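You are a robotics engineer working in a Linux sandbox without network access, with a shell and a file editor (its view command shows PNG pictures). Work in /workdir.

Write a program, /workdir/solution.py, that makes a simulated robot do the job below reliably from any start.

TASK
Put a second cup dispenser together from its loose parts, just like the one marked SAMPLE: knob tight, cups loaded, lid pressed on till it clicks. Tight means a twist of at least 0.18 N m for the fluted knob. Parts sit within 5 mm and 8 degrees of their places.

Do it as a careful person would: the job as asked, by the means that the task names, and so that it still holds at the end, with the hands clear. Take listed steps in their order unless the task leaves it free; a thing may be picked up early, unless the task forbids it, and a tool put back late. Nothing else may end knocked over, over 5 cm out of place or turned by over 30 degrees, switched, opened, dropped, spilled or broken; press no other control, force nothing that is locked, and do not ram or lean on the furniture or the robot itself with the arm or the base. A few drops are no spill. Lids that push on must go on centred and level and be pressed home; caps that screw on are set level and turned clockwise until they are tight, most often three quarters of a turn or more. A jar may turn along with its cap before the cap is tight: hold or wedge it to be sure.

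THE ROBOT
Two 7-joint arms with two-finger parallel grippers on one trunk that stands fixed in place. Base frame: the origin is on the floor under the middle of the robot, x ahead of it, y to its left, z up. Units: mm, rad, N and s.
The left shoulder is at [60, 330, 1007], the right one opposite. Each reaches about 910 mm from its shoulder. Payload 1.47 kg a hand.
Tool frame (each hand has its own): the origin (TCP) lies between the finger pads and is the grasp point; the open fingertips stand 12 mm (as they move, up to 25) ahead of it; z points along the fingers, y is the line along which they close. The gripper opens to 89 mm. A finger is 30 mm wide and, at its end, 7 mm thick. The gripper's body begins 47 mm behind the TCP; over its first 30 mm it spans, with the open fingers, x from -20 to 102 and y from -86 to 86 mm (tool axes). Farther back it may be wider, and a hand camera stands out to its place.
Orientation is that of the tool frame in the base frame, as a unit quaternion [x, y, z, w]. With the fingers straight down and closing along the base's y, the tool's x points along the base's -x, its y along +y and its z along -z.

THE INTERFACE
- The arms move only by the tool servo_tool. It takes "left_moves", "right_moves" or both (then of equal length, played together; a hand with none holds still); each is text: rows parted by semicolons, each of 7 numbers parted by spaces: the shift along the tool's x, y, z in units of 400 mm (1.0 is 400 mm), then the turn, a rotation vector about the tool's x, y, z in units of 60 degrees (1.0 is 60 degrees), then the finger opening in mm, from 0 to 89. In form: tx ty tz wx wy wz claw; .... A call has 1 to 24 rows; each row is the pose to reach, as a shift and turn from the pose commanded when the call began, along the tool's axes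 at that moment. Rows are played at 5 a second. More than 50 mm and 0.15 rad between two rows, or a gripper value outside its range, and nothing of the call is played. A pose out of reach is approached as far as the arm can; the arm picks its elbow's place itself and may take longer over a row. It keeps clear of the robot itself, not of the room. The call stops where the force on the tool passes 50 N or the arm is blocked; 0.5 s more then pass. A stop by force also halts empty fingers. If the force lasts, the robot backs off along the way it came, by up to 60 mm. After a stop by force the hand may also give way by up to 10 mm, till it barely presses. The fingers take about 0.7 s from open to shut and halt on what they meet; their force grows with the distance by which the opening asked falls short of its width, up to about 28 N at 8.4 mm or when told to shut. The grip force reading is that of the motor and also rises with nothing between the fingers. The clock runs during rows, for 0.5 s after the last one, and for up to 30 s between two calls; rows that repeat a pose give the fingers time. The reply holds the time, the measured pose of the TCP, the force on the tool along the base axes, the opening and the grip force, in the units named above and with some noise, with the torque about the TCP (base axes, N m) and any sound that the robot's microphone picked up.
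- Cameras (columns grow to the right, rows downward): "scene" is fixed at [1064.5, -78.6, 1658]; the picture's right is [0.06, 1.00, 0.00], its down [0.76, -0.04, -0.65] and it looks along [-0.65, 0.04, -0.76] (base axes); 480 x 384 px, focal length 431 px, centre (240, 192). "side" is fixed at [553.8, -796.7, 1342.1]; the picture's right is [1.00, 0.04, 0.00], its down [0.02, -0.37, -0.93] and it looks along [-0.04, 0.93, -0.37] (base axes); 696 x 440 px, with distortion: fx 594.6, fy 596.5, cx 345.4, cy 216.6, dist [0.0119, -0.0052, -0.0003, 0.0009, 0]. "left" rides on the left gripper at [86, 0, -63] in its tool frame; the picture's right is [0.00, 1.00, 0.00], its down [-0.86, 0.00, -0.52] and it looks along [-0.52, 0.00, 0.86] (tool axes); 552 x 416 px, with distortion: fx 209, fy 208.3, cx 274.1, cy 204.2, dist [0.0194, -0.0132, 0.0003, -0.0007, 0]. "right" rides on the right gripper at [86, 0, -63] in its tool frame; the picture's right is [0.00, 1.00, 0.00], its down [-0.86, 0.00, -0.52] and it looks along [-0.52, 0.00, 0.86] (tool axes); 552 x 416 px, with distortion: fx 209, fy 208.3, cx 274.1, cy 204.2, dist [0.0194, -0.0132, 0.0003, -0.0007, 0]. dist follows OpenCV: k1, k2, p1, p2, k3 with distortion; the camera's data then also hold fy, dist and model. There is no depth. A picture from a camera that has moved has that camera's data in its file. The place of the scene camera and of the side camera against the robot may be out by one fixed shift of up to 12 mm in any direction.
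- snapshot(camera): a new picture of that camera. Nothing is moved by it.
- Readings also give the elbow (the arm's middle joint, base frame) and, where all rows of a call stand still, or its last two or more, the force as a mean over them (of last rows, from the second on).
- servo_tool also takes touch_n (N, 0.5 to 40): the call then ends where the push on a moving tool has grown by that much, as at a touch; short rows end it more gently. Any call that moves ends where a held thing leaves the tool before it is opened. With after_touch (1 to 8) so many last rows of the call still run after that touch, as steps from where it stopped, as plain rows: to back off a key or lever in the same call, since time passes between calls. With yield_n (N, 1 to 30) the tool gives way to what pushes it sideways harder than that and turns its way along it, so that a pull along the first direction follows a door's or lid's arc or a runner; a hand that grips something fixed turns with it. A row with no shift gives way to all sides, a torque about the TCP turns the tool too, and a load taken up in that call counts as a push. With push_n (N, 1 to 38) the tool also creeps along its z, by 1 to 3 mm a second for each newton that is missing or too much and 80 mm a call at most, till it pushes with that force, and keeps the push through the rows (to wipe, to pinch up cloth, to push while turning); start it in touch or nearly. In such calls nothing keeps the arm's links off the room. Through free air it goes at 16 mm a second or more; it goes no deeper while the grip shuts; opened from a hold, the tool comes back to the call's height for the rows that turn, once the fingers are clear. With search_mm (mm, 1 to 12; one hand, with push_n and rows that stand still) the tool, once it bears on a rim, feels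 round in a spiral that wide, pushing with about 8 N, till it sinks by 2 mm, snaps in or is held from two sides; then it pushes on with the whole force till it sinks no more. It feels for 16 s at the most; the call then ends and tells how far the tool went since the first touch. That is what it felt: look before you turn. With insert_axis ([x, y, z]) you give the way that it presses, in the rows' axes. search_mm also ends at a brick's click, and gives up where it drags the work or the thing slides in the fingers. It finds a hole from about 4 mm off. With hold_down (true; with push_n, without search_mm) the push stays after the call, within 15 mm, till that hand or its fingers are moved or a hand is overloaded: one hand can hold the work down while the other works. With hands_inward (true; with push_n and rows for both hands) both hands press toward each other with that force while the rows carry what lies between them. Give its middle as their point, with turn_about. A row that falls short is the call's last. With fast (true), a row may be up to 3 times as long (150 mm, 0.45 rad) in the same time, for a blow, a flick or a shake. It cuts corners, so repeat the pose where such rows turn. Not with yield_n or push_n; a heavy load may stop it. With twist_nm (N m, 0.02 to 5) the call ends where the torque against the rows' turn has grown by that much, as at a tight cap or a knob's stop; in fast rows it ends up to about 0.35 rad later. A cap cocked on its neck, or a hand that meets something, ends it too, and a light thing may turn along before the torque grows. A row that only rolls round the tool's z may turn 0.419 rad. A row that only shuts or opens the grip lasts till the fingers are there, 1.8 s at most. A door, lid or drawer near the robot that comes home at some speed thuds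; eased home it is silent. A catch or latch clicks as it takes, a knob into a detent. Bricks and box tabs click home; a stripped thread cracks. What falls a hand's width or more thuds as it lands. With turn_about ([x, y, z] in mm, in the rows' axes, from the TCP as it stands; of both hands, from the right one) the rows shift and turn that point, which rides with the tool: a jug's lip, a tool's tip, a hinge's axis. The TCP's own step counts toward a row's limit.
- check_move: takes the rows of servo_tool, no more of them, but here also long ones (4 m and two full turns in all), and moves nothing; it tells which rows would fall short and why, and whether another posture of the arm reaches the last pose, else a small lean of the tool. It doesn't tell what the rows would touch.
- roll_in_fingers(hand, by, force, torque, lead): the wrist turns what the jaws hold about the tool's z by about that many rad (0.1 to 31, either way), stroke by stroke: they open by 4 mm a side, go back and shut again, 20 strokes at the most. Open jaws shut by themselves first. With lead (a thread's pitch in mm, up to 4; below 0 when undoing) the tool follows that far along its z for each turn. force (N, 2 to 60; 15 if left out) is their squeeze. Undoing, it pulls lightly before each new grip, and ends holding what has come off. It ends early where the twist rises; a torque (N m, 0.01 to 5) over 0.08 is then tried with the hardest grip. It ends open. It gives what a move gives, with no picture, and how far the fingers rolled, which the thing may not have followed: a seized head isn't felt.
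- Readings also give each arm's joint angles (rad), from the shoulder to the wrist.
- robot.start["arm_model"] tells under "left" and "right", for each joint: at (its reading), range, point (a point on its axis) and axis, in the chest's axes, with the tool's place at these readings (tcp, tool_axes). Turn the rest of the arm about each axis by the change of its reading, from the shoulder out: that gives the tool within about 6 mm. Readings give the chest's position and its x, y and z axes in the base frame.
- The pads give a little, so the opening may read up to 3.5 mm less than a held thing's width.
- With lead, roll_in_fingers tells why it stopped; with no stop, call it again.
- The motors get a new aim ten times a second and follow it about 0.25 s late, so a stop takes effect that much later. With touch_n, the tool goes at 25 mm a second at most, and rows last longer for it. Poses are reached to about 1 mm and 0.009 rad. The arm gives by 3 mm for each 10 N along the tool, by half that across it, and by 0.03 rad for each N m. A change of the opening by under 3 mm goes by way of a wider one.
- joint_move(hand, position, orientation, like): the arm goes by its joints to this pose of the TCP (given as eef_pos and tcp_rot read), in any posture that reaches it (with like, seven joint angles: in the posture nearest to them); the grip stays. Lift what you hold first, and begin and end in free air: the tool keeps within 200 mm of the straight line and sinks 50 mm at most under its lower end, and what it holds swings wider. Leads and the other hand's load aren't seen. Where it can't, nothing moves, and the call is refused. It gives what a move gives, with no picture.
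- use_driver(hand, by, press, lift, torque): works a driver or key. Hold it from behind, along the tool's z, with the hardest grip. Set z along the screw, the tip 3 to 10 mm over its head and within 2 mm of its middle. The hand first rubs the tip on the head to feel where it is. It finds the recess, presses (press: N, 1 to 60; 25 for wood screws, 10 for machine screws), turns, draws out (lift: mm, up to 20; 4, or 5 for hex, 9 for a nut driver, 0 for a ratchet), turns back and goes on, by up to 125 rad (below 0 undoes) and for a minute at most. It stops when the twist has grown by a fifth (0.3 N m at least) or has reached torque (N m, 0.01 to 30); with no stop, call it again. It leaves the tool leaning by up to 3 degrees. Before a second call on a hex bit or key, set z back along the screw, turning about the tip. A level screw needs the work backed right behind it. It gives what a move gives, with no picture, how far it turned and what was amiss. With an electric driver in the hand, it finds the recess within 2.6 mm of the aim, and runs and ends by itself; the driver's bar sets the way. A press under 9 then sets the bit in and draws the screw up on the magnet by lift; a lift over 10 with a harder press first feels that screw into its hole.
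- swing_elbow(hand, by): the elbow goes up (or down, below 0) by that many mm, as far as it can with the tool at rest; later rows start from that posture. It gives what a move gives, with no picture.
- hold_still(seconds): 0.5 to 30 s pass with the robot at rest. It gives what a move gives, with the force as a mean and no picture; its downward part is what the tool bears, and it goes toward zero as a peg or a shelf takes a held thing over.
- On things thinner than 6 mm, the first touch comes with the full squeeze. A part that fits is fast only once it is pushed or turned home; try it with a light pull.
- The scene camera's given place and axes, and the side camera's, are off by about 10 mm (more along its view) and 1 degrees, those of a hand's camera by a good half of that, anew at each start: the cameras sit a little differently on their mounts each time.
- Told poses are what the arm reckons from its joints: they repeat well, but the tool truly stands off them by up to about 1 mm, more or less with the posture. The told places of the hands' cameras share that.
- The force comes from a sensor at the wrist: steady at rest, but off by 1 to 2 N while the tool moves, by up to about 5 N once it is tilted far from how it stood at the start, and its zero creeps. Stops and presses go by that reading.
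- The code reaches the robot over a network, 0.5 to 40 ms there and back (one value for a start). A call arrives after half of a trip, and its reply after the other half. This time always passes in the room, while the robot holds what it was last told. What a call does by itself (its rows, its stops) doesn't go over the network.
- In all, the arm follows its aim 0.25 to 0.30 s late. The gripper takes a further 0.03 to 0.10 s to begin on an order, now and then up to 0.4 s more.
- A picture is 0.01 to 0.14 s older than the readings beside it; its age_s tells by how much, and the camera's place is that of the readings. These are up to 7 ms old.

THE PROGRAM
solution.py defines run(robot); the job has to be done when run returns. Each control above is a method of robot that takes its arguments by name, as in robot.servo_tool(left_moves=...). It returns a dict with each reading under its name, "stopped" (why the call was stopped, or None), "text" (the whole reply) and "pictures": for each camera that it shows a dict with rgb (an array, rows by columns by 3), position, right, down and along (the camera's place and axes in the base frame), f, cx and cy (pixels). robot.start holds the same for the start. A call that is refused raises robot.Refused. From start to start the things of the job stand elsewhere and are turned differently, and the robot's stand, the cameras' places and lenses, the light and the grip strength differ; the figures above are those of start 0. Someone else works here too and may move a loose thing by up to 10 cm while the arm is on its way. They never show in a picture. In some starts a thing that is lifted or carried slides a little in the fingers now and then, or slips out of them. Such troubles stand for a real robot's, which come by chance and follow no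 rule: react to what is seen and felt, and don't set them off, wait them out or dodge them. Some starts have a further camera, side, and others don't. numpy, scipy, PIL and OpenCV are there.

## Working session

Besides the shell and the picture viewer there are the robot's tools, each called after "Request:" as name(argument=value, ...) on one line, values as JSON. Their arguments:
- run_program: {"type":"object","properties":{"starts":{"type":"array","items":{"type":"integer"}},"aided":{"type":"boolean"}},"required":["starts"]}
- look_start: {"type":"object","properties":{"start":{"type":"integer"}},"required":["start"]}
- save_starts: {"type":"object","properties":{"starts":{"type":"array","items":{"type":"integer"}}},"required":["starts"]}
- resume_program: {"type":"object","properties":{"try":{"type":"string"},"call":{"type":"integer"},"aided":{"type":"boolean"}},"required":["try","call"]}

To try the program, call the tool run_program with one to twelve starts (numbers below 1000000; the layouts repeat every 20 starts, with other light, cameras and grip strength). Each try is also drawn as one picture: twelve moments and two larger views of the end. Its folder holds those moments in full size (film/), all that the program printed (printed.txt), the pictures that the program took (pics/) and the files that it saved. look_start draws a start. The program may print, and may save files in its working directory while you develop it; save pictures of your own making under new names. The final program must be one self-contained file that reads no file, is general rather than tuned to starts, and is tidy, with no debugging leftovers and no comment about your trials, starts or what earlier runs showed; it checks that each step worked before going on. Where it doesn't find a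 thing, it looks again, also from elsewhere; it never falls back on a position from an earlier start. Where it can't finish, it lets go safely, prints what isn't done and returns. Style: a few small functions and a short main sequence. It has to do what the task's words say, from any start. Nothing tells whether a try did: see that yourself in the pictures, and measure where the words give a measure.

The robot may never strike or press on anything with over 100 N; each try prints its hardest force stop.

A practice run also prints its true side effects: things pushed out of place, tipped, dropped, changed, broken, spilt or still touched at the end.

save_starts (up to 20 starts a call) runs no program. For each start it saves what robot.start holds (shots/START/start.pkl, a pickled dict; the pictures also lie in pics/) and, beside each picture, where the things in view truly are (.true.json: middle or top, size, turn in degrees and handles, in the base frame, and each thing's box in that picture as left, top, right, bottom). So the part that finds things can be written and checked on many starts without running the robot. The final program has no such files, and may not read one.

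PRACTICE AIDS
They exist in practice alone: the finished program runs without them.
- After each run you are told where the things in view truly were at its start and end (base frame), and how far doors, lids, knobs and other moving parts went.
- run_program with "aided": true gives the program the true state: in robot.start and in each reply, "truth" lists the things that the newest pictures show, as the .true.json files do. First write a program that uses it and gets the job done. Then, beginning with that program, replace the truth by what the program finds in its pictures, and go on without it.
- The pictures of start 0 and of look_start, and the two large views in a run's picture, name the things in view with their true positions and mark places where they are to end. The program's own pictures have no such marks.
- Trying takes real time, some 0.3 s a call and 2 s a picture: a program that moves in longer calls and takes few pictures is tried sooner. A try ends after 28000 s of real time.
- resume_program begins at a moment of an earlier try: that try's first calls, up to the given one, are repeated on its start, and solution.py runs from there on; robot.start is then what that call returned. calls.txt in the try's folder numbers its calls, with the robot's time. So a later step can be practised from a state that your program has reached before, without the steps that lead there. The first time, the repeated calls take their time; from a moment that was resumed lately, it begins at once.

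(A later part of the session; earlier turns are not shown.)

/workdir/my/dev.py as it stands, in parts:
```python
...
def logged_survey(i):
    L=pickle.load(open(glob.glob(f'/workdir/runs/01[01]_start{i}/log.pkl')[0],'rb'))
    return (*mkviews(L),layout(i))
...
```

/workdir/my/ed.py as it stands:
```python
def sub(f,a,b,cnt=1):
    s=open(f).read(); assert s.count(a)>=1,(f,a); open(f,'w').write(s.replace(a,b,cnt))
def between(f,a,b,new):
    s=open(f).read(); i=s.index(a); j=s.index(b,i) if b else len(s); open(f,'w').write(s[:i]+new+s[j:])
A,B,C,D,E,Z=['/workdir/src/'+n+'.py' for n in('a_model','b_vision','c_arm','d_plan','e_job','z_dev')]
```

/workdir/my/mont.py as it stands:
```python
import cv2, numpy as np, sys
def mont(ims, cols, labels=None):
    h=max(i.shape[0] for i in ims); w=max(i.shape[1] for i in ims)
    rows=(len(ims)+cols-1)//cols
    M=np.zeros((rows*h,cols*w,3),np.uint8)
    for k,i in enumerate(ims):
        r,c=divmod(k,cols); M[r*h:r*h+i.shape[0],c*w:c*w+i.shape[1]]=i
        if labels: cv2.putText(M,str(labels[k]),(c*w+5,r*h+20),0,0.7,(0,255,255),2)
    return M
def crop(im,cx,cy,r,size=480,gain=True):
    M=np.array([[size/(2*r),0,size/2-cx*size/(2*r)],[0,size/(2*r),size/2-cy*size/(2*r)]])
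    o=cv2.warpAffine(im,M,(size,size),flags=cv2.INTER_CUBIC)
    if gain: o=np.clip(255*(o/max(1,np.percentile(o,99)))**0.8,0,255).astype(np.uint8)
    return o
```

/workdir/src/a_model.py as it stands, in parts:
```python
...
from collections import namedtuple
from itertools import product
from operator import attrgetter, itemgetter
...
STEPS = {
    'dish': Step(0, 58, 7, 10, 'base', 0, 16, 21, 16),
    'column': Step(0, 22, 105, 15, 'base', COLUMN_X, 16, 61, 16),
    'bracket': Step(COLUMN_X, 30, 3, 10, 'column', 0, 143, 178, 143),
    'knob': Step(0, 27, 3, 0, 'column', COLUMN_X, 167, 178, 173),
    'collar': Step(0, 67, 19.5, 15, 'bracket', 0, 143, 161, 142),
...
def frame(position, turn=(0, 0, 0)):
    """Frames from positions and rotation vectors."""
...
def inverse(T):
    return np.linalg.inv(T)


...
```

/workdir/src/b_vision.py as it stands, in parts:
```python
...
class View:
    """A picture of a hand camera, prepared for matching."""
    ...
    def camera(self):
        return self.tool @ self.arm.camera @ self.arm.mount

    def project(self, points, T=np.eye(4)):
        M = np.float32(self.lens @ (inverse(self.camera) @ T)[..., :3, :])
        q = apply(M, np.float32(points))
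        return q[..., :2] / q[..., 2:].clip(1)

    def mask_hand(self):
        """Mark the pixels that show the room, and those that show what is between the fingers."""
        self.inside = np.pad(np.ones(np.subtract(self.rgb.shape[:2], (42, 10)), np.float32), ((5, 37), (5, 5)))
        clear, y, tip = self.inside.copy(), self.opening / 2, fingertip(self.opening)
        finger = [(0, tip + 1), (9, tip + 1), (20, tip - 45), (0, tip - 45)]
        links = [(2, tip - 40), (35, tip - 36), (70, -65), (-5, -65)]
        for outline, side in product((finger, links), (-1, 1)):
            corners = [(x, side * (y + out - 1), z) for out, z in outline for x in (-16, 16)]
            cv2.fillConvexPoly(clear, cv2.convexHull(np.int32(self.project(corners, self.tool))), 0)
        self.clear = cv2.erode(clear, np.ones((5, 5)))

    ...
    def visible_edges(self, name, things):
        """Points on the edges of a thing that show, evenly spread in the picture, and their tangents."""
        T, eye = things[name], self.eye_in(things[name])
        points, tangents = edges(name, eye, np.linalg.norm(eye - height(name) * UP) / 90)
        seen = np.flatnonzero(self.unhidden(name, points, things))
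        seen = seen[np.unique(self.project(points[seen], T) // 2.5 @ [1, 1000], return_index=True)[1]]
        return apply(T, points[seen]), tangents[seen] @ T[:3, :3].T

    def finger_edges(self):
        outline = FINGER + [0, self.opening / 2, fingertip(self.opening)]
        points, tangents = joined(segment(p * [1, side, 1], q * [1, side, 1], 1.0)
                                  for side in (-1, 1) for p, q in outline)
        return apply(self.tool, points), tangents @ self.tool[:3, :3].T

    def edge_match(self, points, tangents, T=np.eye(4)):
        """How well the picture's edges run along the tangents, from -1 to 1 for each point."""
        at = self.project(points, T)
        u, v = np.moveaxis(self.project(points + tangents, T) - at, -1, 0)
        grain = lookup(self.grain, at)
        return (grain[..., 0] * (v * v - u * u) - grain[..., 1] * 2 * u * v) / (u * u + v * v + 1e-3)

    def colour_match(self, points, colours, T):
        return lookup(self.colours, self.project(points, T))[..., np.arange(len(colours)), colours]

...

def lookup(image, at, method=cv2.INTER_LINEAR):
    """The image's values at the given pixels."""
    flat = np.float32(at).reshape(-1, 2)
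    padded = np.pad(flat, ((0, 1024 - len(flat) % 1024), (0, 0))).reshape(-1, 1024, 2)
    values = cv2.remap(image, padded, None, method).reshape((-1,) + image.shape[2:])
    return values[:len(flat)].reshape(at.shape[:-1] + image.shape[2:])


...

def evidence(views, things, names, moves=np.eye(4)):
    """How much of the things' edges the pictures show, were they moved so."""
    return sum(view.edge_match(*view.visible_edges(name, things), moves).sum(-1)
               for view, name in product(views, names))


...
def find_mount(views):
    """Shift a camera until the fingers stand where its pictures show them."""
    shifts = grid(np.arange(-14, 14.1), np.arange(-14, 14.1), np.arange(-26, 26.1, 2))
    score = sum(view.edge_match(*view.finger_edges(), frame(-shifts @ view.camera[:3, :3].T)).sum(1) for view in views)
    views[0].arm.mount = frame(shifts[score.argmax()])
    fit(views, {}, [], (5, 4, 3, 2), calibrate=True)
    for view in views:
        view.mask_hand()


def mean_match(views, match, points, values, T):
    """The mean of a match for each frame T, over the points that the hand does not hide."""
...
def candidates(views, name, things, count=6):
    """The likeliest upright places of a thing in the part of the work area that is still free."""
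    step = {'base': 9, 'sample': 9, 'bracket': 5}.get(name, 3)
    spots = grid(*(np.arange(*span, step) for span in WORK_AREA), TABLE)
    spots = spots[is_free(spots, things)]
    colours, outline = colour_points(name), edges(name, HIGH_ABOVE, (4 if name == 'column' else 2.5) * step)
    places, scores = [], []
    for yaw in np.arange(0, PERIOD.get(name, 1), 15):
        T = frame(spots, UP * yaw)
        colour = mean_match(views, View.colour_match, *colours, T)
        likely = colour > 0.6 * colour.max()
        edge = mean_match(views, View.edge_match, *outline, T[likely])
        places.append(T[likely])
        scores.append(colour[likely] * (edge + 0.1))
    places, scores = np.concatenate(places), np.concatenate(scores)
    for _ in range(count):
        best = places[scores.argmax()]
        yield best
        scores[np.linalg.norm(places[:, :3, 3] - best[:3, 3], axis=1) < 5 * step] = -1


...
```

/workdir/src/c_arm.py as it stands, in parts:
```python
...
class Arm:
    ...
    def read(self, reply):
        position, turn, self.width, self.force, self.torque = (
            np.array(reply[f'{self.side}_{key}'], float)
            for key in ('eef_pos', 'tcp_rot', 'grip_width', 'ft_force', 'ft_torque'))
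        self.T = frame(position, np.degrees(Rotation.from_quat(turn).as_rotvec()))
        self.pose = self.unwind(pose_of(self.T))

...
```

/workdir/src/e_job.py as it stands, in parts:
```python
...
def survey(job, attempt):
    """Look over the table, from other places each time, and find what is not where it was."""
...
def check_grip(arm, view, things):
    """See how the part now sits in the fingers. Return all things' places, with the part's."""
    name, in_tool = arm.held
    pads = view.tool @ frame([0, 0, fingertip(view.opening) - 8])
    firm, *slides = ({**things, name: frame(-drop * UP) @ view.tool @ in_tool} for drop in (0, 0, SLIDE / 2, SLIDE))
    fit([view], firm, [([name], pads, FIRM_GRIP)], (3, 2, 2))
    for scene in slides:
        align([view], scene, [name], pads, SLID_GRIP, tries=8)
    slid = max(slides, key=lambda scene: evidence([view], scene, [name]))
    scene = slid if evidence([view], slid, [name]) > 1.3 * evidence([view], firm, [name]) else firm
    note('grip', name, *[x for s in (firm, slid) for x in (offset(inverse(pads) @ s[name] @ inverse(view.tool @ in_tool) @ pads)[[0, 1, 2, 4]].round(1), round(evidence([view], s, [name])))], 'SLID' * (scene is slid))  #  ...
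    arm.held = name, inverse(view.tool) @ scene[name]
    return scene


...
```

Request:
run_program(starts=[51,52,53,56,57,58,59,60,61,62,63,64], aided=true)

```text
start 51: the program ran to its end; ended at 527 s after 270 calls; force stops 0; side effects: none; picture: runs/017_start51/film.png
truly, at the start (base frame, mm): dispenser base middle [438.0, -38.0, 930.0], turned 3.0 degrees; drip dish middle [411.0, 137.0, 909.0], turned 89.0 degrees; square column middle [445.0, -155.0, 981.0], turned -122.0 degrees; ring bracket middle [453.0, -286.0, 912.0], turned 115.0 degrees; collar middle [501.0, 131.0, 917.0], turned -95.0 degrees; clear tube middle [570.0, -174.0, 937.0], turned -4.0 degrees; cup stack middle [651.0, -180.0, 968.0], turned -156.0 degrees; fluted knob middle [400.0, 69.0, 908.0], turned -85.0 degrees; dispenser lid middle [575.0, -63.0, 915.0], turned -70.0 degrees; sample cup dispenser middle [644.0, 84.0, 1031.0], turned -35.0 degrees; scanner power key middle [635.0, -280.0, 924.0], slid to -0.0 (shut 0.0, open 2.0); scan key middle [667.0, -280.0, 924.0], slid to -0.0 (shut 0.0, open 2.0)
truly, at the end (base frame, mm): dispenser base middle [439.0, -38.0, 930.0], turned 3.0 degrees; drip dish middle [440.0, -61.0, 925.0], turned 93.0 degrees; square column middle [436.0, 10.0, 997.0], turned -87.0 degrees; ring bracket middle [438.0, -37.0, 1055.0], turned 3.0 degrees; collar middle [439.0, -62.0, 1060.0], turned -138.0 degrees; clear tube middle [439.0, -62.0, 1102.0], turned 14.0 degrees; cup stack middle [440.0, -62.0, 1066.0], turned -135.0 degrees; fluted knob middle [436.0, 10.0, 1075.0], turned 15.0 degrees; dispenser lid middle [439.0, -62.0, 1147.0], turned -141.0 degrees
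truly, parts that move: scanner power key slides from 0 (shut) to 2 (open) mm: -0 at the start, -0 to -0 on the way, -0 at the end; scan key slides from 0 (shut) to 2 (open) mm: -0 at the start, -0 to -0 on the way, -0 at the end; blank ticket holder slides from 0 (shut) to 1533 (open) mm: 0 at the start, 0 to 0 on the way, 0 at the end
The dispenser is assembled.
243 1375 grip cups [ 0.  -0.1  0.5 -0. ] 61 [-2.9  0.3  0.3  1.2] 157 SLID 
real s 1516 cpu 180 calls 270

start 52: the program ran to its end; ended at 665 s after 329 calls; force stops 0; side effects: none; picture: runs/017_start52/film.png
truly, at the start (base frame, mm): dispenser base middle [521.0, 5.0, 930.0], turned -42.0 degrees; drip dish middle [343.0, 86.0, 909.0], turned 75.0 degrees; square column middle [538.0, -116.0, 981.0], turned -31.0 degrees; ring bracket middle [719.0, -177.0, 912.0], turned 163.0 degrees; collar middle [432.0, 128.0, 917.0], turned -49.0 degrees; clear tube middle [728.0, 82.0, 937.0], turned 136.0 degrees; cup stack middle [676.0, -25.0, 968.0], turned -4.0 degrees; fluted knob middle [582.0, -88.0, 908.0], turned -179.0 degrees; dispenser lid middle [651.0, 124.0, 915.0], turned 147.0 degrees; sample cup dispenser middle [537.0, 233.0, 1031.0], turned 10.0 degrees
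truly, at the end (base frame, mm): dispenser base middle [521.0, 6.0, 930.0], turned -42.0 degrees; drip dish middle [504.0, -12.0, 925.0], turned 79.0 degrees; square column middle [553.0, 41.0, 997.0], turned -42.0 degrees; ring bracket middle [521.0, 6.0, 1055.0], turned -42.0 degrees; collar middle [504.0, -12.0, 1060.0], turned -32.0 degrees; clear tube middle [504.0, -12.0, 1102.0], turned 109.0 degrees; cup stack middle [504.0, -13.0, 1066.0], turned 0.0 degrees; fluted knob middle [552.0, 40.0, 1075.0], turned -170.0 degrees; dispenser lid middle [504.0, -12.0, 1147.0], turned -179.0 degrees; sample cup dispenser middle [537.0, 233.0, 1031.0], turned 10.0 degrees; gift bag cord middle [679.0, 521.0, 1276.0]
truly, parts that move: scanner power key slides from 0 (shut) to 2 (open) mm: -0 at the start, -0 to -0 on the way, -0 at the end; scan key slides from 0 (shut) to 2 (open) mm: -0 at the start, -0 to -0 on the way, -0 at the end; blank ticket holder slides from 0 (shut) to 1533 (open) mm: 0 at the start, 0 to 0 on the way, 0 at the end; single cup ticket holder slides from 0 (shut) to 1045 (open) mm: 0 at the start, 0 to 0 on the way, 0 at the end
Setback: the collar is not where it was
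The dispenser is assembled.
 10  516 CLEAR bracket [ 703. -158.]
 41  685 CLEAR lid [343.  86.]
 66  777 grip column [ 0.3  0.1  0.6 -0.1] 108 [ 0.2  0.2 -1.4 -0.2] 145 SLID
 91  892 CLEAR cups [ 704. -158.]
320 1743 grip lid [ 0.3  0.2  0.2 -0. ] 34 [ 2.7 -0.1 -1.   1.5] 82 SLID 
real s 1783 cpu 226 calls 329

start 53: the program ran to its end; ended at 674 s after 324 calls; force stops 0; side effects: none; picture: runs/017_start53/film.png
truly, at the start (base frame, mm): dispenser base middle [501.0, -83.0, 930.0], turned -139.0 degrees; drip dish middle [313.0, 43.0, 909.0], turned -61.0 degrees; square column middle [602.0, -144.0, 981.0], turned -56.0 degrees; ring bracket middle [640.0, -245.0, 912.0], turned 58.0 degrees; collar middle [401.0, 82.0, 917.0], turned -55.0 degrees; clear tube middle [700.0, -25.0, 937.0], turned 109.0 degrees; cup stack middle [720.0, -183.0, 968.0], turned 77.0 degrees; fluted knob middle [616.0, 3.0, 908.0], turned 160.0 degrees; dispenser lid middle [664.0, 80.0, 915.0], turned -114.0 degrees; sample cup dispenser middle [538.0, 162.0, 1031.0], turned 10.0 degrees; flat gift bag middle [684.0, 455.0, 1108.0], turned -45.0 degrees
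truly, at the end (base frame, mm): dispenser base middle [501.0, -83.0, 930.0], turned -139.0 degrees; drip dish middle [485.0, -65.0, 925.0], turned -80.0 degrees; square column middle [532.0, -120.0, 997.0], turned -49.0 degrees; ring bracket middle [501.0, -84.0, 1055.0], turned -139.0 degrees; collar middle [485.0, -65.0, 1060.0], turned -59.0 degrees; clear tube middle [484.0, -65.0, 1102.0], turned 89.0 degrees; cup stack middle [485.0, -65.0, 1066.0], turned 82.0 degrees; fluted knob middle [532.0, -119.0, 1075.0], turned -167.0 degrees; dispenser lid middle [484.0, -65.0, 1147.0], turned -121.0 degrees; gift bag cord middle [679.0, 450.0, 1276.0]
truly, parts that move: scanner power key slides from 0 (shut) to 2 (open) mm: -0 at the start, -0 to -0 on the way, -0 at the end; scan key slides from 0 (shut) to 2 (open) mm: -0 at the start, -0 to -0 on the way, -0 at the end; blank ticket holder slides from 0 (shut) to 1533 (open) mm: 0 at the start, 0 to 0 on the way, 0 at the end
Setback: the column slipped out of the fingers
Setback: the lid is not where it was
The dispenser is assembled.
 28  609 CLEAR lid [312.  43.] 
real s 1745 cpu 223 calls 324

start 56: the program ran to its end; ended at 516 s after 269 calls; force stops 0; side effects: none; picture: runs/017_start56/film.png
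truly, at the start (base frame, mm): dispenser base middle [447.0, 0.0, 930.0], turned -138.0 degrees; drip dish middle [372.0, 167.0, 909.0], turned 140.0 degrees; square column middle [595.0, 6.0, 981.0], turned -62.0 degrees; ring bracket middle [642.0, -109.0, 912.0], turned -127.0 degrees; collar middle [620.0, 142.0, 917.0], turned 43.0 degrees; clear tube middle [557.0, 78.0, 937.0], turned -53.0 degrees; cup stack middle [663.0, 40.0, 968.0], turned -70.0 degrees; fluted knob middle [339.0, 238.0, 908.0], turned 88.0 degrees; dispenser lid middle [285.0, 110.0, 915.0], turned -79.0 degrees; sample cup dispenser middle [502.0, 268.0, 1031.0], turned 10.0 degrees
truly, at the end (base frame, mm): dispenser base middle [447.0, 0.0, 930.0], turned -138.0 degrees; drip dish middle [431.0, 17.0, 925.0], turned 137.0 degrees; square column middle [479.0, -35.0, 997.0], turned -48.0 degrees; ring bracket middle [448.0, -1.0, 1055.0], turned -138.0 degrees; collar middle [431.0, 19.0, 1060.0], turned 10.0 degrees; clear tube middle [431.0, 19.0, 1102.0], turned -56.0 degrees; cup stack middle [430.0, 19.0, 1066.0], turned -59.0 degrees; fluted knob middle [479.0, -35.0, 1075.0], turned 95.0 degrees; dispenser lid middle [431.0, 19.0, 1147.0], turned -94.0 degrees; sample cup dispenser middle [502.0, 268.0, 1031.0], turned 10.0 degrees; gift bag cord middle [644.0, 556.0, 1276.0]
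truly, parts that move: blank ticket holder slides from 0 (shut) to 1533 (open) mm: 0 at the start, 0 to 0 on the way, 0 at the end; scanner power key slides from 0 (shut) to 2 (open) mm: -0 at the start, -0 to -0 on the way, -0 at the end; scan key slides from 0 (shut) to 2 (open) mm: -0 at the start, -0 to -0 on the way, -0 at the end
The dispenser is assembled.
 55  681 grip bracket [ 0.8  0.  -0.2 -0. ] 52 [ 0.8 -0.  -0.3  4.6] 85 SLID
208 1206 grip collar [ 0.1 -0.  -0.3 -0. ] 178 [-1.  -0.   1.5 -0.4] 233 SLID
242 1348 grip cups [-0.2  0.1 -0.4  0. ] 53 [-3.3  0.1 -0.1  2.1] 143 SLID
260 1436 grip lid [-0.5  0.  -0.5 -0. ] 40 [ 0.2 -0.2  3.3  0.3] 111 SLID 
real s 1482 cpu 176 calls 269

start 57: the program ran to its end; ended at 561 s after 289 calls; force stops 0; side effects: none; picture: runs/017_start57/film.png
truly, at the start (base frame, mm): dispenser base middle [540.0, -55.0, 930.0], turned -46.0 degrees; drip dish middle [362.0, 9.0, 909.0], turned -63.0 degrees; square column middle [446.0, -107.0, 981.0], turned -63.0 degrees; ring bracket middle [708.0, -265.0, 912.0], turned -166.0 degrees; collar middle [434.0, 72.0, 917.0], turned -44.0 degrees; clear tube middle [745.0, -10.0, 937.0], turned 43.0 degrees; cup stack middle [670.0, -87.0, 968.0], turned -15.0 degrees; fluted knob middle [622.0, -189.0, 908.0], turned 83.0 degrees; dispenser lid middle [680.0, 58.0, 915.0], turned 67.0 degrees; sample cup dispenser middle [538.0, 162.0, 1031.0], turned 10.0 degrees
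truly, at the end (base frame, mm): dispenser base middle [540.0, -54.0, 930.0], turned -46.0 degrees; drip dish middle [523.0, -71.0, 925.0], turned -80.0 degrees; square column middle [574.0, -22.0, 997.0], turned -46.0 degrees; ring bracket middle [541.0, -54.0, 1055.0], turned -46.0 degrees; collar middle [522.0, -71.0, 1060.0], turned -91.0 degrees; clear tube middle [522.0, -72.0, 1102.0], turned 11.0 degrees; cup stack middle [523.0, -71.0, 1066.0], turned -12.0 degrees; fluted knob middle [574.0, -22.0, 1075.0], turned 131.0 degrees; dispenser lid middle [521.0, -72.0, 1147.0], turned 95.0 degrees; gift bag cord middle [679.0, 450.0, 1276.0]
truly, parts that move: blank ticket holder slides from 0 (shut) to 1533 (open) mm: 0 at the start, 0 to 0 on the way, 0 at the end; scanner power key slides from 0 (shut) to 2 (open) mm: -0 at the start, -0 to -0 on the way, -0 at the end; scan key slides from 0 (shut) to 2 (open) mm: -0 at the start, -0 to -0 on the way, -0 at the end
The dispenser is assembled.
 27  588 CLEAR lid [362.  10.]
 58  728 CLEAR cups [ 446. -106.] 
real s 1637 cpu 185 calls 289

start 58: the program ran to its end; ended at 577 s after 283 calls; force stops 0; side effects: none; picture: runs/017_start58/film.png
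truly, at the start (base frame, mm): dispenser base middle [550.0, -10.0, 930.0], turned -90.0 degrees; drip dish middle [423.0, -7.0, 909.0], turned 11.0 degrees; square column middle [563.0, -118.0, 981.0], turned -124.0 degrees; ring bracket middle [516.0, -263.0, 912.0], turned 70.0 degrees; collar middle [522.0, 125.0, 917.0], turned 2.0 degrees; clear tube middle [732.0, -119.0, 937.0], turned -78.0 degrees; cup stack middle [646.0, -141.0, 968.0], turned -111.0 degrees; fluted knob middle [498.0, 196.0, 908.0], turned 76.0 degrees; dispenser lid middle [704.0, -23.0, 915.0], turned -80.0 degrees; sample cup dispenser middle [694.0, 134.0, 1031.0], turned -35.0 degrees; scanner power key middle [685.0, -230.0, 924.0], slid to -0.0 (shut 0.0, open 2.0)
truly, at the end (base frame, mm): dispenser base middle [550.0, -9.0, 930.0], turned -91.0 degrees; drip dish middle [527.0, -9.0, 925.0], turned -4.0 degrees; square column middle [598.0, -10.0, 997.0], turned -91.0 degrees; ring bracket middle [551.0, -9.0, 1055.0], turned -91.0 degrees; collar middle [525.0, -8.0, 1060.0], turned 2.0 degrees; clear tube middle [525.0, -8.0, 1102.0], turned -64.0 degrees; cup stack middle [525.0, -7.0, 1066.0], turned -113.0 degrees; fluted knob middle [597.0, -10.0, 1075.0], turned 33.0 degrees; dispenser lid middle [525.0, -8.0, 1147.0], turned -126.0 degrees
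truly, parts that move: scanner power key slides from 0 (shut) to 2 (open) mm: -0 at the start, -0 to -0 on the way, -0 at the end; scan key slides from 0 (shut) to 2 (open) mm: -0 at the start, -0 to -0 on the way, -0 at the end; blank ticket holder slides from 0 (shut) to 1533 (open) mm: 0 at the start, 0 to 0 on the way, 0 at the end
The dispenser is assembled.
 28  549 CLEAR cups [423.  -6.]
 38  596 grip cups [ 0.5 -0.1 -0.8 -0.1] 104 [ 1.1 -0.2 -1.8 -0.4] 147 SLID 
real s 1610 cpu 175 calls 283

start 59: the program ran to its end; ended at 573 s after 293 calls; force stops 0; side effects: none; picture: runs/017_start59/film.png
truly, at the start (base frame, mm): dispenser base middle [545.0, -49.0, 930.0], turned -43.0 degrees; drip dish middle [433.0, -125.0, 909.0], turned 177.0 degrees; square column middle [549.0, -188.0, 981.0], turned -39.0 degrees; ring bracket middle [650.0, -248.0, 912.0], turned 116.0 degrees; collar middle [358.0, 3.0, 917.0], turned -66.0 degrees; clear tube middle [724.0, -2.0, 937.0], turned -168.0 degrees; cup stack middle [699.0, -124.0, 968.0], turned -147.0 degrees; fluted knob middle [426.0, 40.0, 908.0], turned 130.0 degrees; dispenser lid middle [644.0, 64.0, 915.0], turned -46.0 degrees; sample cup dispenser middle [538.0, 162.0, 1031.0], turned 10.0 degrees
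truly, at the end (base frame, mm): dispenser base middle [545.0, -49.0, 930.0], turned -43.0 degrees; drip dish middle [529.0, -66.0, 925.0], turned 179.0 degrees; square column middle [577.0, -14.0, 997.0], turned -43.0 degrees; ring bracket middle [546.0, -48.0, 1055.0], turned -43.0 degrees; collar middle [528.0, -67.0, 1060.0], turned -79.0 degrees; clear tube middle [527.0, -67.0, 1102.0], turned -167.0 degrees; cup stack middle [527.0, -66.0, 1066.0], turned -137.0 degrees; fluted knob middle [577.0, -14.0, 1075.0], turned 106.0 degrees; dispenser lid middle [527.0, -67.0, 1147.0], turned -29.0 degrees; gift bag cord middle [679.0, 450.0, 1276.0]
truly, parts that move: scanner power key slides from 0 (shut) to 2 (open) mm: -0 at the start, -0 to -0 on the way, -0 at the end; scan key slides from 0 (shut) to 2 (open) mm: -0 at the start, -0 to -0 on the way, -0 at the end; blank ticket holder slides from 0 (shut) to 1533 (open) mm: 0 at the start, 0 to 0 on the way, 0 at the end
The dispenser is assembled.
 10  524 CLEAR bracket [ 652. -223.]
 41  691 CLEAR lid [ 433. -126.]
 51  733 grip lid [ 0.5 -0.  -0.2  0. ] 41 [ 2.2  0.  -1.8  0.6] 83 SLID
 84  854 grip bracket [-0.1 -0.1 -0.2 -0. ] 23 [ 2.8  0.1 -2.4  4.5] 114 SLID
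 86  863 grip bracket [-0.1  0.  -0.1  0. ] 62 [-0.3  0.1  0.2  4.3] 115 SLID
102  916 grip knob [-0.1 -0.1 -0.1 -0. ] 8 [-1.9  0.  -0.8 -0.3] 36 SLID
265 1535 grip cups [-0.1 -0.1 -0.1  0. ] 25 [-5.2  0.1 -1.   2.6] 159 SLID 
real s 1645 cpu 190 calls 293

start 60: the program ran to its end; ended at 582 s after 300 calls; force stops 0; side effects: none; picture: runs/017_start60/film.png
truly, at the start (base frame, mm): dispenser base middle [523.0, -60.0, 930.0], turned -60.0 degrees; drip dish middle [356.0, 94.0, 909.0], turned -151.0 degrees; square column middle [612.0, -109.0, 981.0], turned -45.0 degrees; ring bracket middle [701.0, -227.0, 912.0], turned 63.0 degrees; collar middle [429.0, 33.0, 917.0], turned 65.0 degrees; clear tube middle [745.0, 10.0, 937.0], turned -81.0 degrees; cup stack middle [686.0, -69.0, 968.0], turned 13.0 degrees; fluted knob middle [524.0, -218.0, 908.0], turned -151.0 degrees; dispenser lid middle [644.0, 41.0, 915.0], turned -49.0 degrees; sample cup dispenser middle [538.0, 162.0, 1031.0], turned 10.0 degrees
truly, at the end (base frame, mm): dispenser base middle [523.0, -60.0, 930.0], turned -60.0 degrees; drip dish middle [501.0, -73.0, 925.0], turned -122.0 degrees; square column middle [564.0, -37.0, 997.0], turned -60.0 degrees; ring bracket middle [524.0, -60.0, 1055.0], turned -60.0 degrees; collar middle [502.0, -72.0, 1060.0], turned 78.0 degrees; clear tube middle [501.0, -73.0, 1102.0], turned -112.0 degrees; cup stack middle [501.0, -73.0, 1066.0], turned 15.0 degrees; fluted knob middle [564.0, -37.0, 1075.0], turned -100.0 degrees; dispenser lid middle [501.0, -73.0, 1147.0], turned -50.0 degrees; gift bag cord middle [679.0, 450.0, 1276.0]
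truly, parts that move: blank ticket holder slides from 0 (shut) to 1533 (open) mm: 0 at the start, 0 to 0 on the way, 0 at the end; scanner power key slides from 0 (shut) to 2 (open) mm: -0 at the start, -0 to -0 on the way, -0 at the end; scan key slides from 0 (shut) to 2 (open) mm: -0 at the start, -0 to -0 on the way, -0 at the end
The dispenser is assembled.
 27  592 CLEAR lid [355.  95.]
 83  836 CLEAR cups [ 723. -238.] 
real s 1659 cpu 195 calls 300

start 61: the program ran to its end; ended at 614 s after 311 calls; force stops 0; side effects: none; picture: runs/017_start61/film.png
truly, at the start (base frame, mm): dispenser base middle [499.0, 25.0, 930.0], turned -44.0 degrees; drip dish middle [330.0, 92.0, 909.0], turned -102.0 degrees; square column middle [564.0, -58.0, 981.0], turned -55.0 degrees; ring bracket middle [679.0, -230.0, 912.0], turned -134.0 degrees; collar middle [440.0, 124.0, 917.0], turned -41.0 degrees; clear tube middle [544.0, -145.0, 937.0], turned 47.0 degrees; cup stack middle [716.0, 22.0, 968.0], turned -146.0 degrees; fluted knob middle [432.0, -62.0, 908.0], turned 27.0 degrees; dispenser lid middle [625.0, 76.0, 915.0], turned -41.0 degrees; sample cup dispenser middle [537.0, 233.0, 1031.0], turned 10.0 degrees
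truly, at the end (base frame, mm): dispenser base middle [498.0, 27.0, 930.0], turned -46.0 degrees; drip dish middle [481.0, 11.0, 925.0], turned -133.0 degrees; square column middle [533.0, 60.0, 997.0], turned -46.0 degrees; ring bracket middle [499.0, 28.0, 1055.0], turned -46.0 degrees; collar middle [481.0, 10.0, 1060.0], turned 3.0 degrees; clear tube middle [481.0, 11.0, 1102.0], turned 61.0 degrees; cup stack middle [481.0, 10.0, 1066.0], turned -157.0 degrees; fluted knob middle [532.0, 60.0, 1075.0], turned 88.0 degrees; dispenser lid middle [480.0, 11.0, 1147.0], turned -114.0 degrees; sample cup dispenser middle [537.0, 233.0, 1031.0], turned 10.0 degrees; gift bag cord middle [679.0, 521.0, 1276.0]
truly, parts that move: scanner power key slides from 0 (shut) to 2 (open) mm: -0 at the start, -0 to -0 on the way, -0 at the end; scan key slides from 0 (shut) to 2 (open) mm: -0 at the start, -0 to -0 on the way, -0 at the end; blank ticket holder slides from 0 (shut) to 1533 (open) mm: 0 at the start, 0 to 0 on the way, 0 at the end; single cup ticket holder slides from 0 (shut) to 1045 (open) mm: 0 at the start, 0 to 0 on the way, 0 at the end
Setback: the cups slipped out of the fingers
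The dispenser is assembled.
 27  575 CLEAR knob [331.  92.]
 58  694 grip column [-0.1 -0.   0.  -0. ] 72 [-1.4 -0.   4.8 -1.4] 112 SLID
302 1622 grip lid [ 0.3 -0.   0.1  0. ] 9 [ 1.3  0.   5.5 -2.4] 98 SLID 
real s 1662 cpu 197 calls 311

start 62: the program did not end by itself; ended at 21 s after 10 calls; force stops 0; side effects: none; picture: runs/017_start62/film.png
truly, at the start (base frame, mm): dispenser base middle [473.0, -13.0, 930.0], turned 52.0 degrees; drip dish middle [303.0, 30.0, 909.0], turned 70.0 degrees; square column middle [535.0, -123.0, 981.0], turned -33.0 degrees; ring bracket middle [627.0, -174.0, 912.0], turned 72.0 degrees; collar middle [394.0, 107.0, 917.0], turned -129.0 degrees; clear tube middle [695.0, -75.0, 937.0], turned 129.0 degrees; cup stack middle [747.0, 1.0, 968.0], turned -30.0 degrees; fluted knob middle [467.0, -141.0, 908.0], turned -47.0 degrees; dispenser lid middle [678.0, 55.0, 915.0], turned -46.0 degrees; sample cup dispenser middle [538.0, 162.0, 1031.0], turned 10.0 degrees; gift bag cord middle [679.0, 450.0, 1276.0]
truly, at the end (base frame, mm): dispenser base middle [473.0, -13.0, 930.0], turned 52.0 degrees; drip dish middle [303.0, 30.0, 909.0], turned 70.0 degrees; square column middle [535.0, -123.0, 981.0], turned -33.0 degrees; ring bracket middle [627.0, -174.0, 912.0], turned 72.0 degrees; collar middle [394.0, 107.0, 917.0], turned -129.0 degrees; clear tube middle [695.0, -75.0, 937.0], turned 129.0 degrees; cup stack middle [747.0, 1.0, 968.0], turned -30.0 degrees; fluted knob middle [467.0, -141.0, 908.0], turned -47.0 degrees; dispenser lid middle [678.0, 55.0, 915.0], turned -46.0 degrees; gift bag cord middle [679.0, 450.0, 1276.0]

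start 63: the program ran to its end; ended at 528 s after 271 calls; force stops 0; side effects: none; picture: runs/017_start63/film.png
truly, at the start (base frame, mm): dispenser base middle [537.0, 28.0, 930.0], turned -45.0 degrees; drip dish middle [431.0, -35.0, 909.0], turned -36.0 degrees; square column middle [612.0, 107.0, 981.0], turned -76.0 degrees; ring bracket middle [591.0, -100.0, 912.0], turned -48.0 degrees; collar middle [384.0, 173.0, 917.0], turned 50.0 degrees; clear tube middle [694.0, 65.0, 937.0], turned 171.0 degrees; cup stack middle [732.0, -191.0, 968.0], turned 168.0 degrees; fluted knob middle [656.0, -25.0, 908.0], turned 12.0 degrees; dispenser lid middle [342.0, 84.0, 915.0], turned 122.0 degrees; sample cup dispenser middle [537.0, 233.0, 1031.0], turned 10.0 degrees
truly, at the end (base frame, mm): dispenser base middle [537.0, 29.0, 930.0], turned -45.0 degrees; drip dish middle [520.0, 13.0, 925.0], turned -36.0 degrees; square column middle [571.0, 62.0, 997.0], turned -45.0 degrees; ring bracket middle [538.0, 30.0, 1055.0], turned -45.0 degrees; collar middle [520.0, 11.0, 1060.0], turned 35.0 degrees; clear tube middle [519.0, 11.0, 1102.0], turned 170.0 degrees; cup stack middle [519.0, 11.0, 1066.0], turned -178.0 degrees; fluted knob middle [571.0, 62.0, 1075.0], turned 5.0 degrees; dispenser lid middle [519.0, 11.0, 1147.0], turned 137.0 degrees; sample cup dispenser middle [537.0, 233.0, 1031.0], turned 10.0 degrees; gift bag cord middle [679.0, 521.0, 1276.0]
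truly, parts that move: scanner power key slides from 0 (shut) to 2 (open) mm: -0 at the start, -0 to -0 on the way, -0 at the end; scan key slides from 0 (shut) to 2 (open) mm: -0 at the start, -0 to -0 on the way, -0 at the end; blank ticket holder slides from 0 (shut) to 1533 (open) mm: 0 at the start, 0 to 0 on the way, 0 at the end
The dispenser is assembled.
 
real s 1508 cpu 172 calls 271

start 64: the program ran to its end; ended at 564 s after 279 calls; force stops 0; side effects: none; picture: runs/017_start64/film.png
truly, at the start (base frame, mm): dispenser base middle [550.0, -10.0, 930.0], turned -90.0 degrees; drip dish middle [465.0, 227.0, 909.0], turned 109.0 degrees; square column middle [561.0, -136.0, 981.0], turned -122.0 degrees; ring bracket middle [537.0, -246.0, 912.0], turned -69.0 degrees; collar middle [500.0, 126.0, 917.0], turned -119.0 degrees; clear tube middle [653.0, -134.0, 937.0], turned -79.0 degrees; cup stack middle [427.0, -35.0, 968.0], turned 103.0 degrees; fluted knob middle [506.0, -106.0, 908.0], turned -49.0 degrees; dispenser lid middle [714.0, -28.0, 915.0], turned -106.0 degrees; sample cup dispenser middle [694.0, 134.0, 1031.0], turned -35.0 degrees; scanner power key middle [685.0, -230.0, 924.0], slid to -0.0 (shut 0.0, open 2.0); scan key middle [717.0, -230.0, 924.0], slid to -0.0 (shut 0.0, open 2.0); pocket scanner middle [716.0, -230.0, 912.0], turned -90.0 degrees
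truly, at the end (base frame, mm): dispenser base middle [550.0, -10.0, 930.0], turned -90.0 degrees; drip dish middle [526.0, -9.0, 925.0], turned 94.0 degrees; square column middle [598.0, -10.0, 997.0], turned -90.0 degrees; ring bracket middle [551.0, -10.0, 1055.0], turned -90.0 degrees; collar middle [525.0, -9.0, 1060.0], turned -119.0 degrees; clear tube middle [525.0, -9.0, 1102.0], turned -64.0 degrees; cup stack middle [526.0, -9.0, 1066.0], turned 115.0 degrees; fluted knob middle [597.0, -10.0, 1075.0], turned 12.0 degrees; dispenser lid middle [525.0, -9.0, 1147.0], turned -152.0 degrees
truly, parts that move: scanner power key slides from 0 (shut) to 2 (open) mm: -0 at the start, -0 to -0 on the way, -0 at the end; scan key slides from 0 (shut) to 2 (open) mm: -0 at the start, -0 to -0 on the way, -0 at the end; blank ticket holder slides from 0 (shut) to 1533 (open) mm: 0 at the start, 0 to 0 on the way, 0 at the end
The dispenser is assembled.
 27  610 CLEAR knob [465. 227.] 
real s 1580 cpu 193 calls 279
```

```bash
cd /workdir; ls -la runs/017_start62; cat runs/017_start62/printed.txt; cat runs/017_start62/calls.txt; cat runs/017_start62/dev.txt | cut -c1-200; free -m; nproc; for s in 51 52 53 56 57 58 59 60 61 63 64; do grep -E "^ +(9|10|11) " runs/017_start$s/dev.txt | cut -c1-30 | awk '{printf "%s:%s:%s ", $1,$2,$3}'; echo; done
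```

```text
total 1068
drwxr-xr-x  4 agent agent    4096 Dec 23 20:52 .
drwxr-xr-x 72 agent agent    4096 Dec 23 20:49 ..
-rw-r--r--  1 agent agent     189 Jan  1  1970 calls.txt
-rw-r--r--  1 agent agent    1491 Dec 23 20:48 dev.txt
drwxr-xr-x  2 agent agent    4096 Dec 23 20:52 film
-rw-r--r--  1 agent agent 1008674 Jan  1  1970 film.png
drwxr-xr-x  2 agent agent    4096 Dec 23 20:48 pics
-rw-r--r--  1 agent agent       0 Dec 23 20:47 printed.txt
-rw-r--r--  1 agent agent   56528 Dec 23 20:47 solution.py
1 4.0 s servo_tool
2 4.0 s snapshot
3 7.8 s servo_tool
4 7.8 s snapshot
5 10.5 s servo_tool
6 14.4 s servo_tool
7 14.4 s snapshot
8 18.1 s servo_tool
9 18.1 s snapshot
10 20.8 s servo_tool
  0    0 route left [[351.0, 175.0, 1226.0, -180.0, -0.0], [420.0, 190.0, 1250.0, -90.0, 30.0], [420.0, 190.0, 1250.0, -90.0, 30.0]] gap 298.0 295.0
  1    5       l t=4.0 n=16 [ 419.8  189.6 1250.5  -89.9   29.8] F [1.1, -1.6, 1.0] Tz -0.09 w 88.8   
  2    8 route left [[420.0, 190.0, 1250.0, -90.0, 30.0], [450.0, 150.0, 1250.0, 0.0, 30.0], [450.0, 150.0, 1250.0, 0.0, 30.0]] gap 288.0 288.0
  3   12       l t=7.8 n=15 [ 449.5  150.4 1249.7   -0.2   30.1] F [0.7, 1.2, 0.2] Tz -0.1 w 88.8   
  4   14 route left [[450.0, 150.0, 1250.0, -0.0, 30.0], [250.0, 400.0, 1270.0, 0.0, 0.0], [250.0, 400.0, 1270.0, 0.0, 0.0]] gap 272.0 272.0
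  5   17       l t=10.5 n=10 [ 249.3  399.6 1270.3    0.2    0. ] F [0.3, 0.3, 0.0] Tz 0.0 w 88.8   
  5   17 route right [[360.0, -154.0, 1181.0, 180.0, 0.0], [420.0, -190.0, 1250.0, 90.0, 30.0], [420.0, -190.0, 1250.0, 90.0, 30.0]] gap 293.0 289.0
  6   22       r t=14.4 n=16 [ 419.8 -189.7 1250.1   90.1   30.2] F [-1.4, -0.3, -0.5] Tz -0.11 w 88.8   
  7   24 route right [[420.0, -190.0, 1250.0, 90.0, 30.0], [450.0, -150.0, 1250.0, 0.0, 30.0], [450.0, -150.0, 1250.0, 0.0, 30.0]] gap 288.0 288.0
  8   28       r t=18.1 n=15 [ 449.9 -150.7 1249.9   -0.3   30.3] F [0.2, 0.3, 0.1] Tz -0.03 w 88.8   
  9   30 route right [[450.0, -151.0, 1250.0, -0.0, 30.0], [250.0, -400.0, 1270.0, 0.0, 0.0], [250.0, -400.0, 1270.0, 0.0, 0.0]] gap 272.0 272.0
 10   33       r t=20.8 n=10 [ 250.4 -400.1 1271.5    0.1    0.2] F [0.0, -0.3, 0.1] Tz 0.0 w 88.8   
               total        used        free      shared  buff/cache   available
Mem:            3984         367        3351          13         489        3617
Swap:              0           0           0
2
9:28:route 10:31:r 10:465:survey 10:491:TAKE 10:493:route 11:520:l 
9:28:route 10:31:r 10:452:survey 10:516:CLEAR 10:518:TAKE 10:519:route 11:547:r 
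9:32:route 10:36:r 10:470:survey 10:488:TAKE 10:489:route 11:519:l 
9:33:route 10:36:r 10:476:survey 10:489:TAKE 10:489:route 11:517:l 
9:29:route 10:32:r 10:377:survey 10:404:TAKE 10:406:route 11:442:r 
9:28:route 10:31:r 10:372:survey 10:399:TAKE 10:401:route 11:436:l 
9:29:route 10:33:r 10:463:survey 10:524:CLEAR 10:525:TAKE 10:526:route 11:557:r 
9:29:route 10:32:r 10:376:survey 10:404:TAKE 10:405:route 11:441:r 
9:32:route 10:34:r 10:451:survey 10:477:TAKE 10:478:route 11:509:r 
9:31:route 10:35:r 10:476:survey 10:492:TAKE 10:493:route 11:523:r 
9:34:route 10:37:r 10:464:survey 10:491:TAKE 10:491:route 11:521:l 
```

```bash
cd /workdir && cat my/t5.py; cat /sys/fs/cgroup/memory.events 2>/dev/null; dmesg 2>/dev/null | tail -5; cat > my/t26.py <<'EOF'
exec(open('my/dev.py').read())
import resource,tracemalloc,cProfile,pstats
rss=lambda:resource.getrusage(resource.RUSAGE_SELF).ru_maxrss//1024
i=int(sys.argv[1]); V,arms,tr=logged_survey(i)
job=type('J',(),{})(); job.things={}; job.todo=list(STEPS); job.assembly=['base']; job.first_views=V[-1:]; job.arms=list(arms.values())
look_around=lambda j,s:V[:-1]
print('views',len(V),'rss',rss())
def wrapf(n):
    f=globals()[n]
    def g(*a,**k):
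        tracemalloc.reset_peak(); t=time.process_time(); r=f(*a,**k)
        if n=='candidates': r=list(r)
        P[n]=max(P.get(n,0),tracemalloc.get_traced_memory()[1]>>20); TT[n]=TT.get(n,0)+time.process_time()-t; return r
    globals()[n]=g
P={};TT={}
for n in('find_mount','candidates','align','plan','clearing_move'): wrapf(n)
tracemalloc.start(); survey(job,0); print(P,{k:round(v) for k,v in TT.items()},'rss',rss())
print(' '.join(f"{n}:{(T-tr[n])[:2,3].round(1)}" for n,T in job.things.items()))
EOF
export OMP_NUM_THREADS=1 OPENBLAS_NUM_THREADS=1; python my/t26.py 22
```

```text
exec(open('my/dev.py').read())
OUT={}
_align=align
F=[]
def align(views,things,names,pivot,error,tries=1):
    r=_align(views,things,names,pivot,error,tries); F.append((r,names[0],things[names[0]])); return r
for i in map(int,sys.argv[1:]):
    V,arms,tr=logged_survey(i); t0=time.time(); F.clear()
    for a in arms.values():
        vs=[v for v in V if v.arm is a]
        find_mount(vs)
    th={}; line=''
    for ns in SEARCH_ORDER:
        search(V,th,ns)
        fit(V,th,[([n],th[n],table_error(n)) for n in th if n not in('sample','scanner')],(3,2,2),True)
    for n in SHAPES:
        if n not in th: line+=f' MISSING {n}'; 
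        R=[f for f in F if f[1]==n]; t=tr.get(n,th.get(n))
        d=[np.linalg.norm((r[2]-t)[:3,3]) for r in R]; err=np.linalg.norm((th[n]-t)[:3,3]) if n in th else 99
        good=max([r[0] for r,x in zip(R,d) if x<6],default=0); bad=max([r[0] for r,x in zip(R,d) if x>25],default=0)
        OUT.setdefault(n,[]).append((good,bad,err,abs(wrap(yaw_of(th.get(n,t))-yaw_of(t),PERIOD.get(n,1e-3)))))
        if err>2.5 or good<bad*1.3: line+=f' {n[:4]} {good:.2f}/{bad:.2f} {err:.1f}'
    print(i,int(time.time()-t0),line,flush=True)
for n,o in OUT.items(): o=np.array(o); print(n,'good',o[:,0].mean().round(2),o[:,0].min().round(2),'bad',o[:,1].mean().round(2),o[:,1].max().round(2),'err',np.median(o[:,2]).round(1),o[:,2].max().round(1),'yaw',o[:,3].max().round(1))
views 6 rss 155
{'find_mount': 113, 'candidates': 477, 'align': 274} {'find_mount': 1, 'candidates': 50, 'align': 57} rss 624
base:[-0.1  0.3] sample:[-0.7 -0.1] knob:[-0.4  0.3] tube:[-0.1 -0.7] bracket:[-0.7 -0.1] cups:[-1.5 -0.6] lid:[-1.2 -1. ] column:[-0.3 -0.7] dish:[-0.8 -0.3] collar:[-1.2  0. ]
```

```bash
cd /workdir && cat > /tmp/e.py <<'EOF'
exec(open('my/ed.py').read())
between(B,"    def project(","    def mask_hand",'''    def project(self, points, T=np.eye(4)):
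        """The pixels of points that are given in the frame T, or in each of several frames."""
        M = np.float32(self.lens @ (inverse(self.camera) @ T)[..., :3, :])
        x, y, z = np.tensordot(np.moveaxis(M, -2, 0), np.float32(np.c_[points, np.ones(len(points))].T), 1)
        scale = 1 / np.maximum(z, 1)
        return np.stack([x * scale, y * scale], -1)

''')
sub(B,'''    def colour_match(''','''    def edge_sums(self, points, tangents, frames):
        return in_batches(lambda T: self.edge_match(points, tangents, T).sum(1), frames)

    def colour_match(''')
sub(B,'''def lookup(''','''def in_batches(function, frames, size=150):
    return np.concatenate([function(frames[k:k + size]) for k in range(0, len(frames) or 1, size)])


def lookup(''')
between(B,"def evidence(","def align",'''def evidence(views, things, names, moves=np.eye(4)[None]):
    """How much of the things' edges the pictures show, for each of these moves of them."""
    return sum(view.edge_sums(*view.visible_edges(name, things), moves) for view, name in product(views, names))


''')
sub(B,"    score = sum(view.edge_match(*view.finger_edges(), frame(-shifts @ view.camera[:3, :3].T)).sum(1) for view in views)","    score = sum(view.edge_sums(*view.finger_edges(), frame(-shifts @ view.camera[:3, :3].T)) for view in views)")
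sub(B,"colour = mean_match(views, View.colour_match, *colours, T)","colour = in_batches(partial(mean_match, views, View.colour_match, *colours), T, 1000)")
sub(B,"edge = mean_match(views, View.edge_match, *outline, T[likely])","edge = in_batches(partial(mean_match, views, View.edge_match, *outline), T[likely], 500)")
sub(A,"from itertools import product","from functools import partial\nfrom itertools import product")
sub(E,"round(evidence([view], s, [name]))","round(evidence([view], s, [name])[0])")
EOF
python /tmp/e.py; export OMP_NUM_THREADS=1 OPENBLAS_NUM_THREADS=1; python my/t26.py 22; sed 's/tracemalloc.start(); survey(job,0)/cProfile.run("survey(job,0)","my\/prof"); pstats.Stats("my\/prof").sort_stats("tottime").print_stats(12)/' my/t26.py > /tmp/t.py; python /tmp/t.py 22 | cut -c1-150
```

```text
views 6 rss 155
{'find_mount': 12, 'candidates': 93, 'align': 47} {'find_mount': 1, 'candidates': 32, 'align': 51} rss 229
base:[-0.1  0.3] sample:[-0.7 -0.2] knob:[-0.5  0.3] tube:[ 0.  -0.7] bracket:[-0.7 -0.1] cups:[-1.4 -0.5] lid:[-1.2 -1. ] column:[-0.3 -0.7] dish:[-0.7 -0.4] collar:[-1.2 -0.2]
views 6 rss 156
Wed Dec 23 21:24:57 2026    my/prof

         20182426 function calls (20172176 primitive calls) in 54.839 seconds

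   Ordered by: internal time
   List reduced from 249 to 12 due to restriction <12>

   ncalls  tottime  percall  cumtime  percall filename:lineno(function)
    49032   11.638    0.000   11.638    0.000 {remap}
    74436    5.465    0.000   15.365    0.000 <string>:259(project)
   687364    4.398    0.000    4.398    0.000 {method 'reduce' of 'numpy.ufunc' objects}
   194616    4.103    0.000    8.789    0.000 <string>:165(crossing)
    20040    3.398    0.000   17.691    0.001 <string>:304(edge_match)
   148450    2.047    0.000    2.047    0.000 {method 'sort' of 'numpy.ndarray' objects}
    14224    1.324    0.000   11.841    0.001 <string>:176(hidden)
   606234    0.775    0.000    0.775    0.000 {method 'reshape' of 'numpy.ndarray' objects}


{'find_mount': 0, 'candidates': 0, 'align': 0} {'find_mount': 1, 'candidates': 24, 'align': 28} rss 230
base:[-0.1  0.3] sample:[-0.7 -0.2] knob:[-0.5  0.3] tube:[ 0.  -0.7] bracket:[-0.7 -0.1] cups:[-1.4 -0.5] lid:[-1.2 -1. ] column:[-0.3 -0.7] dish:[-0
```

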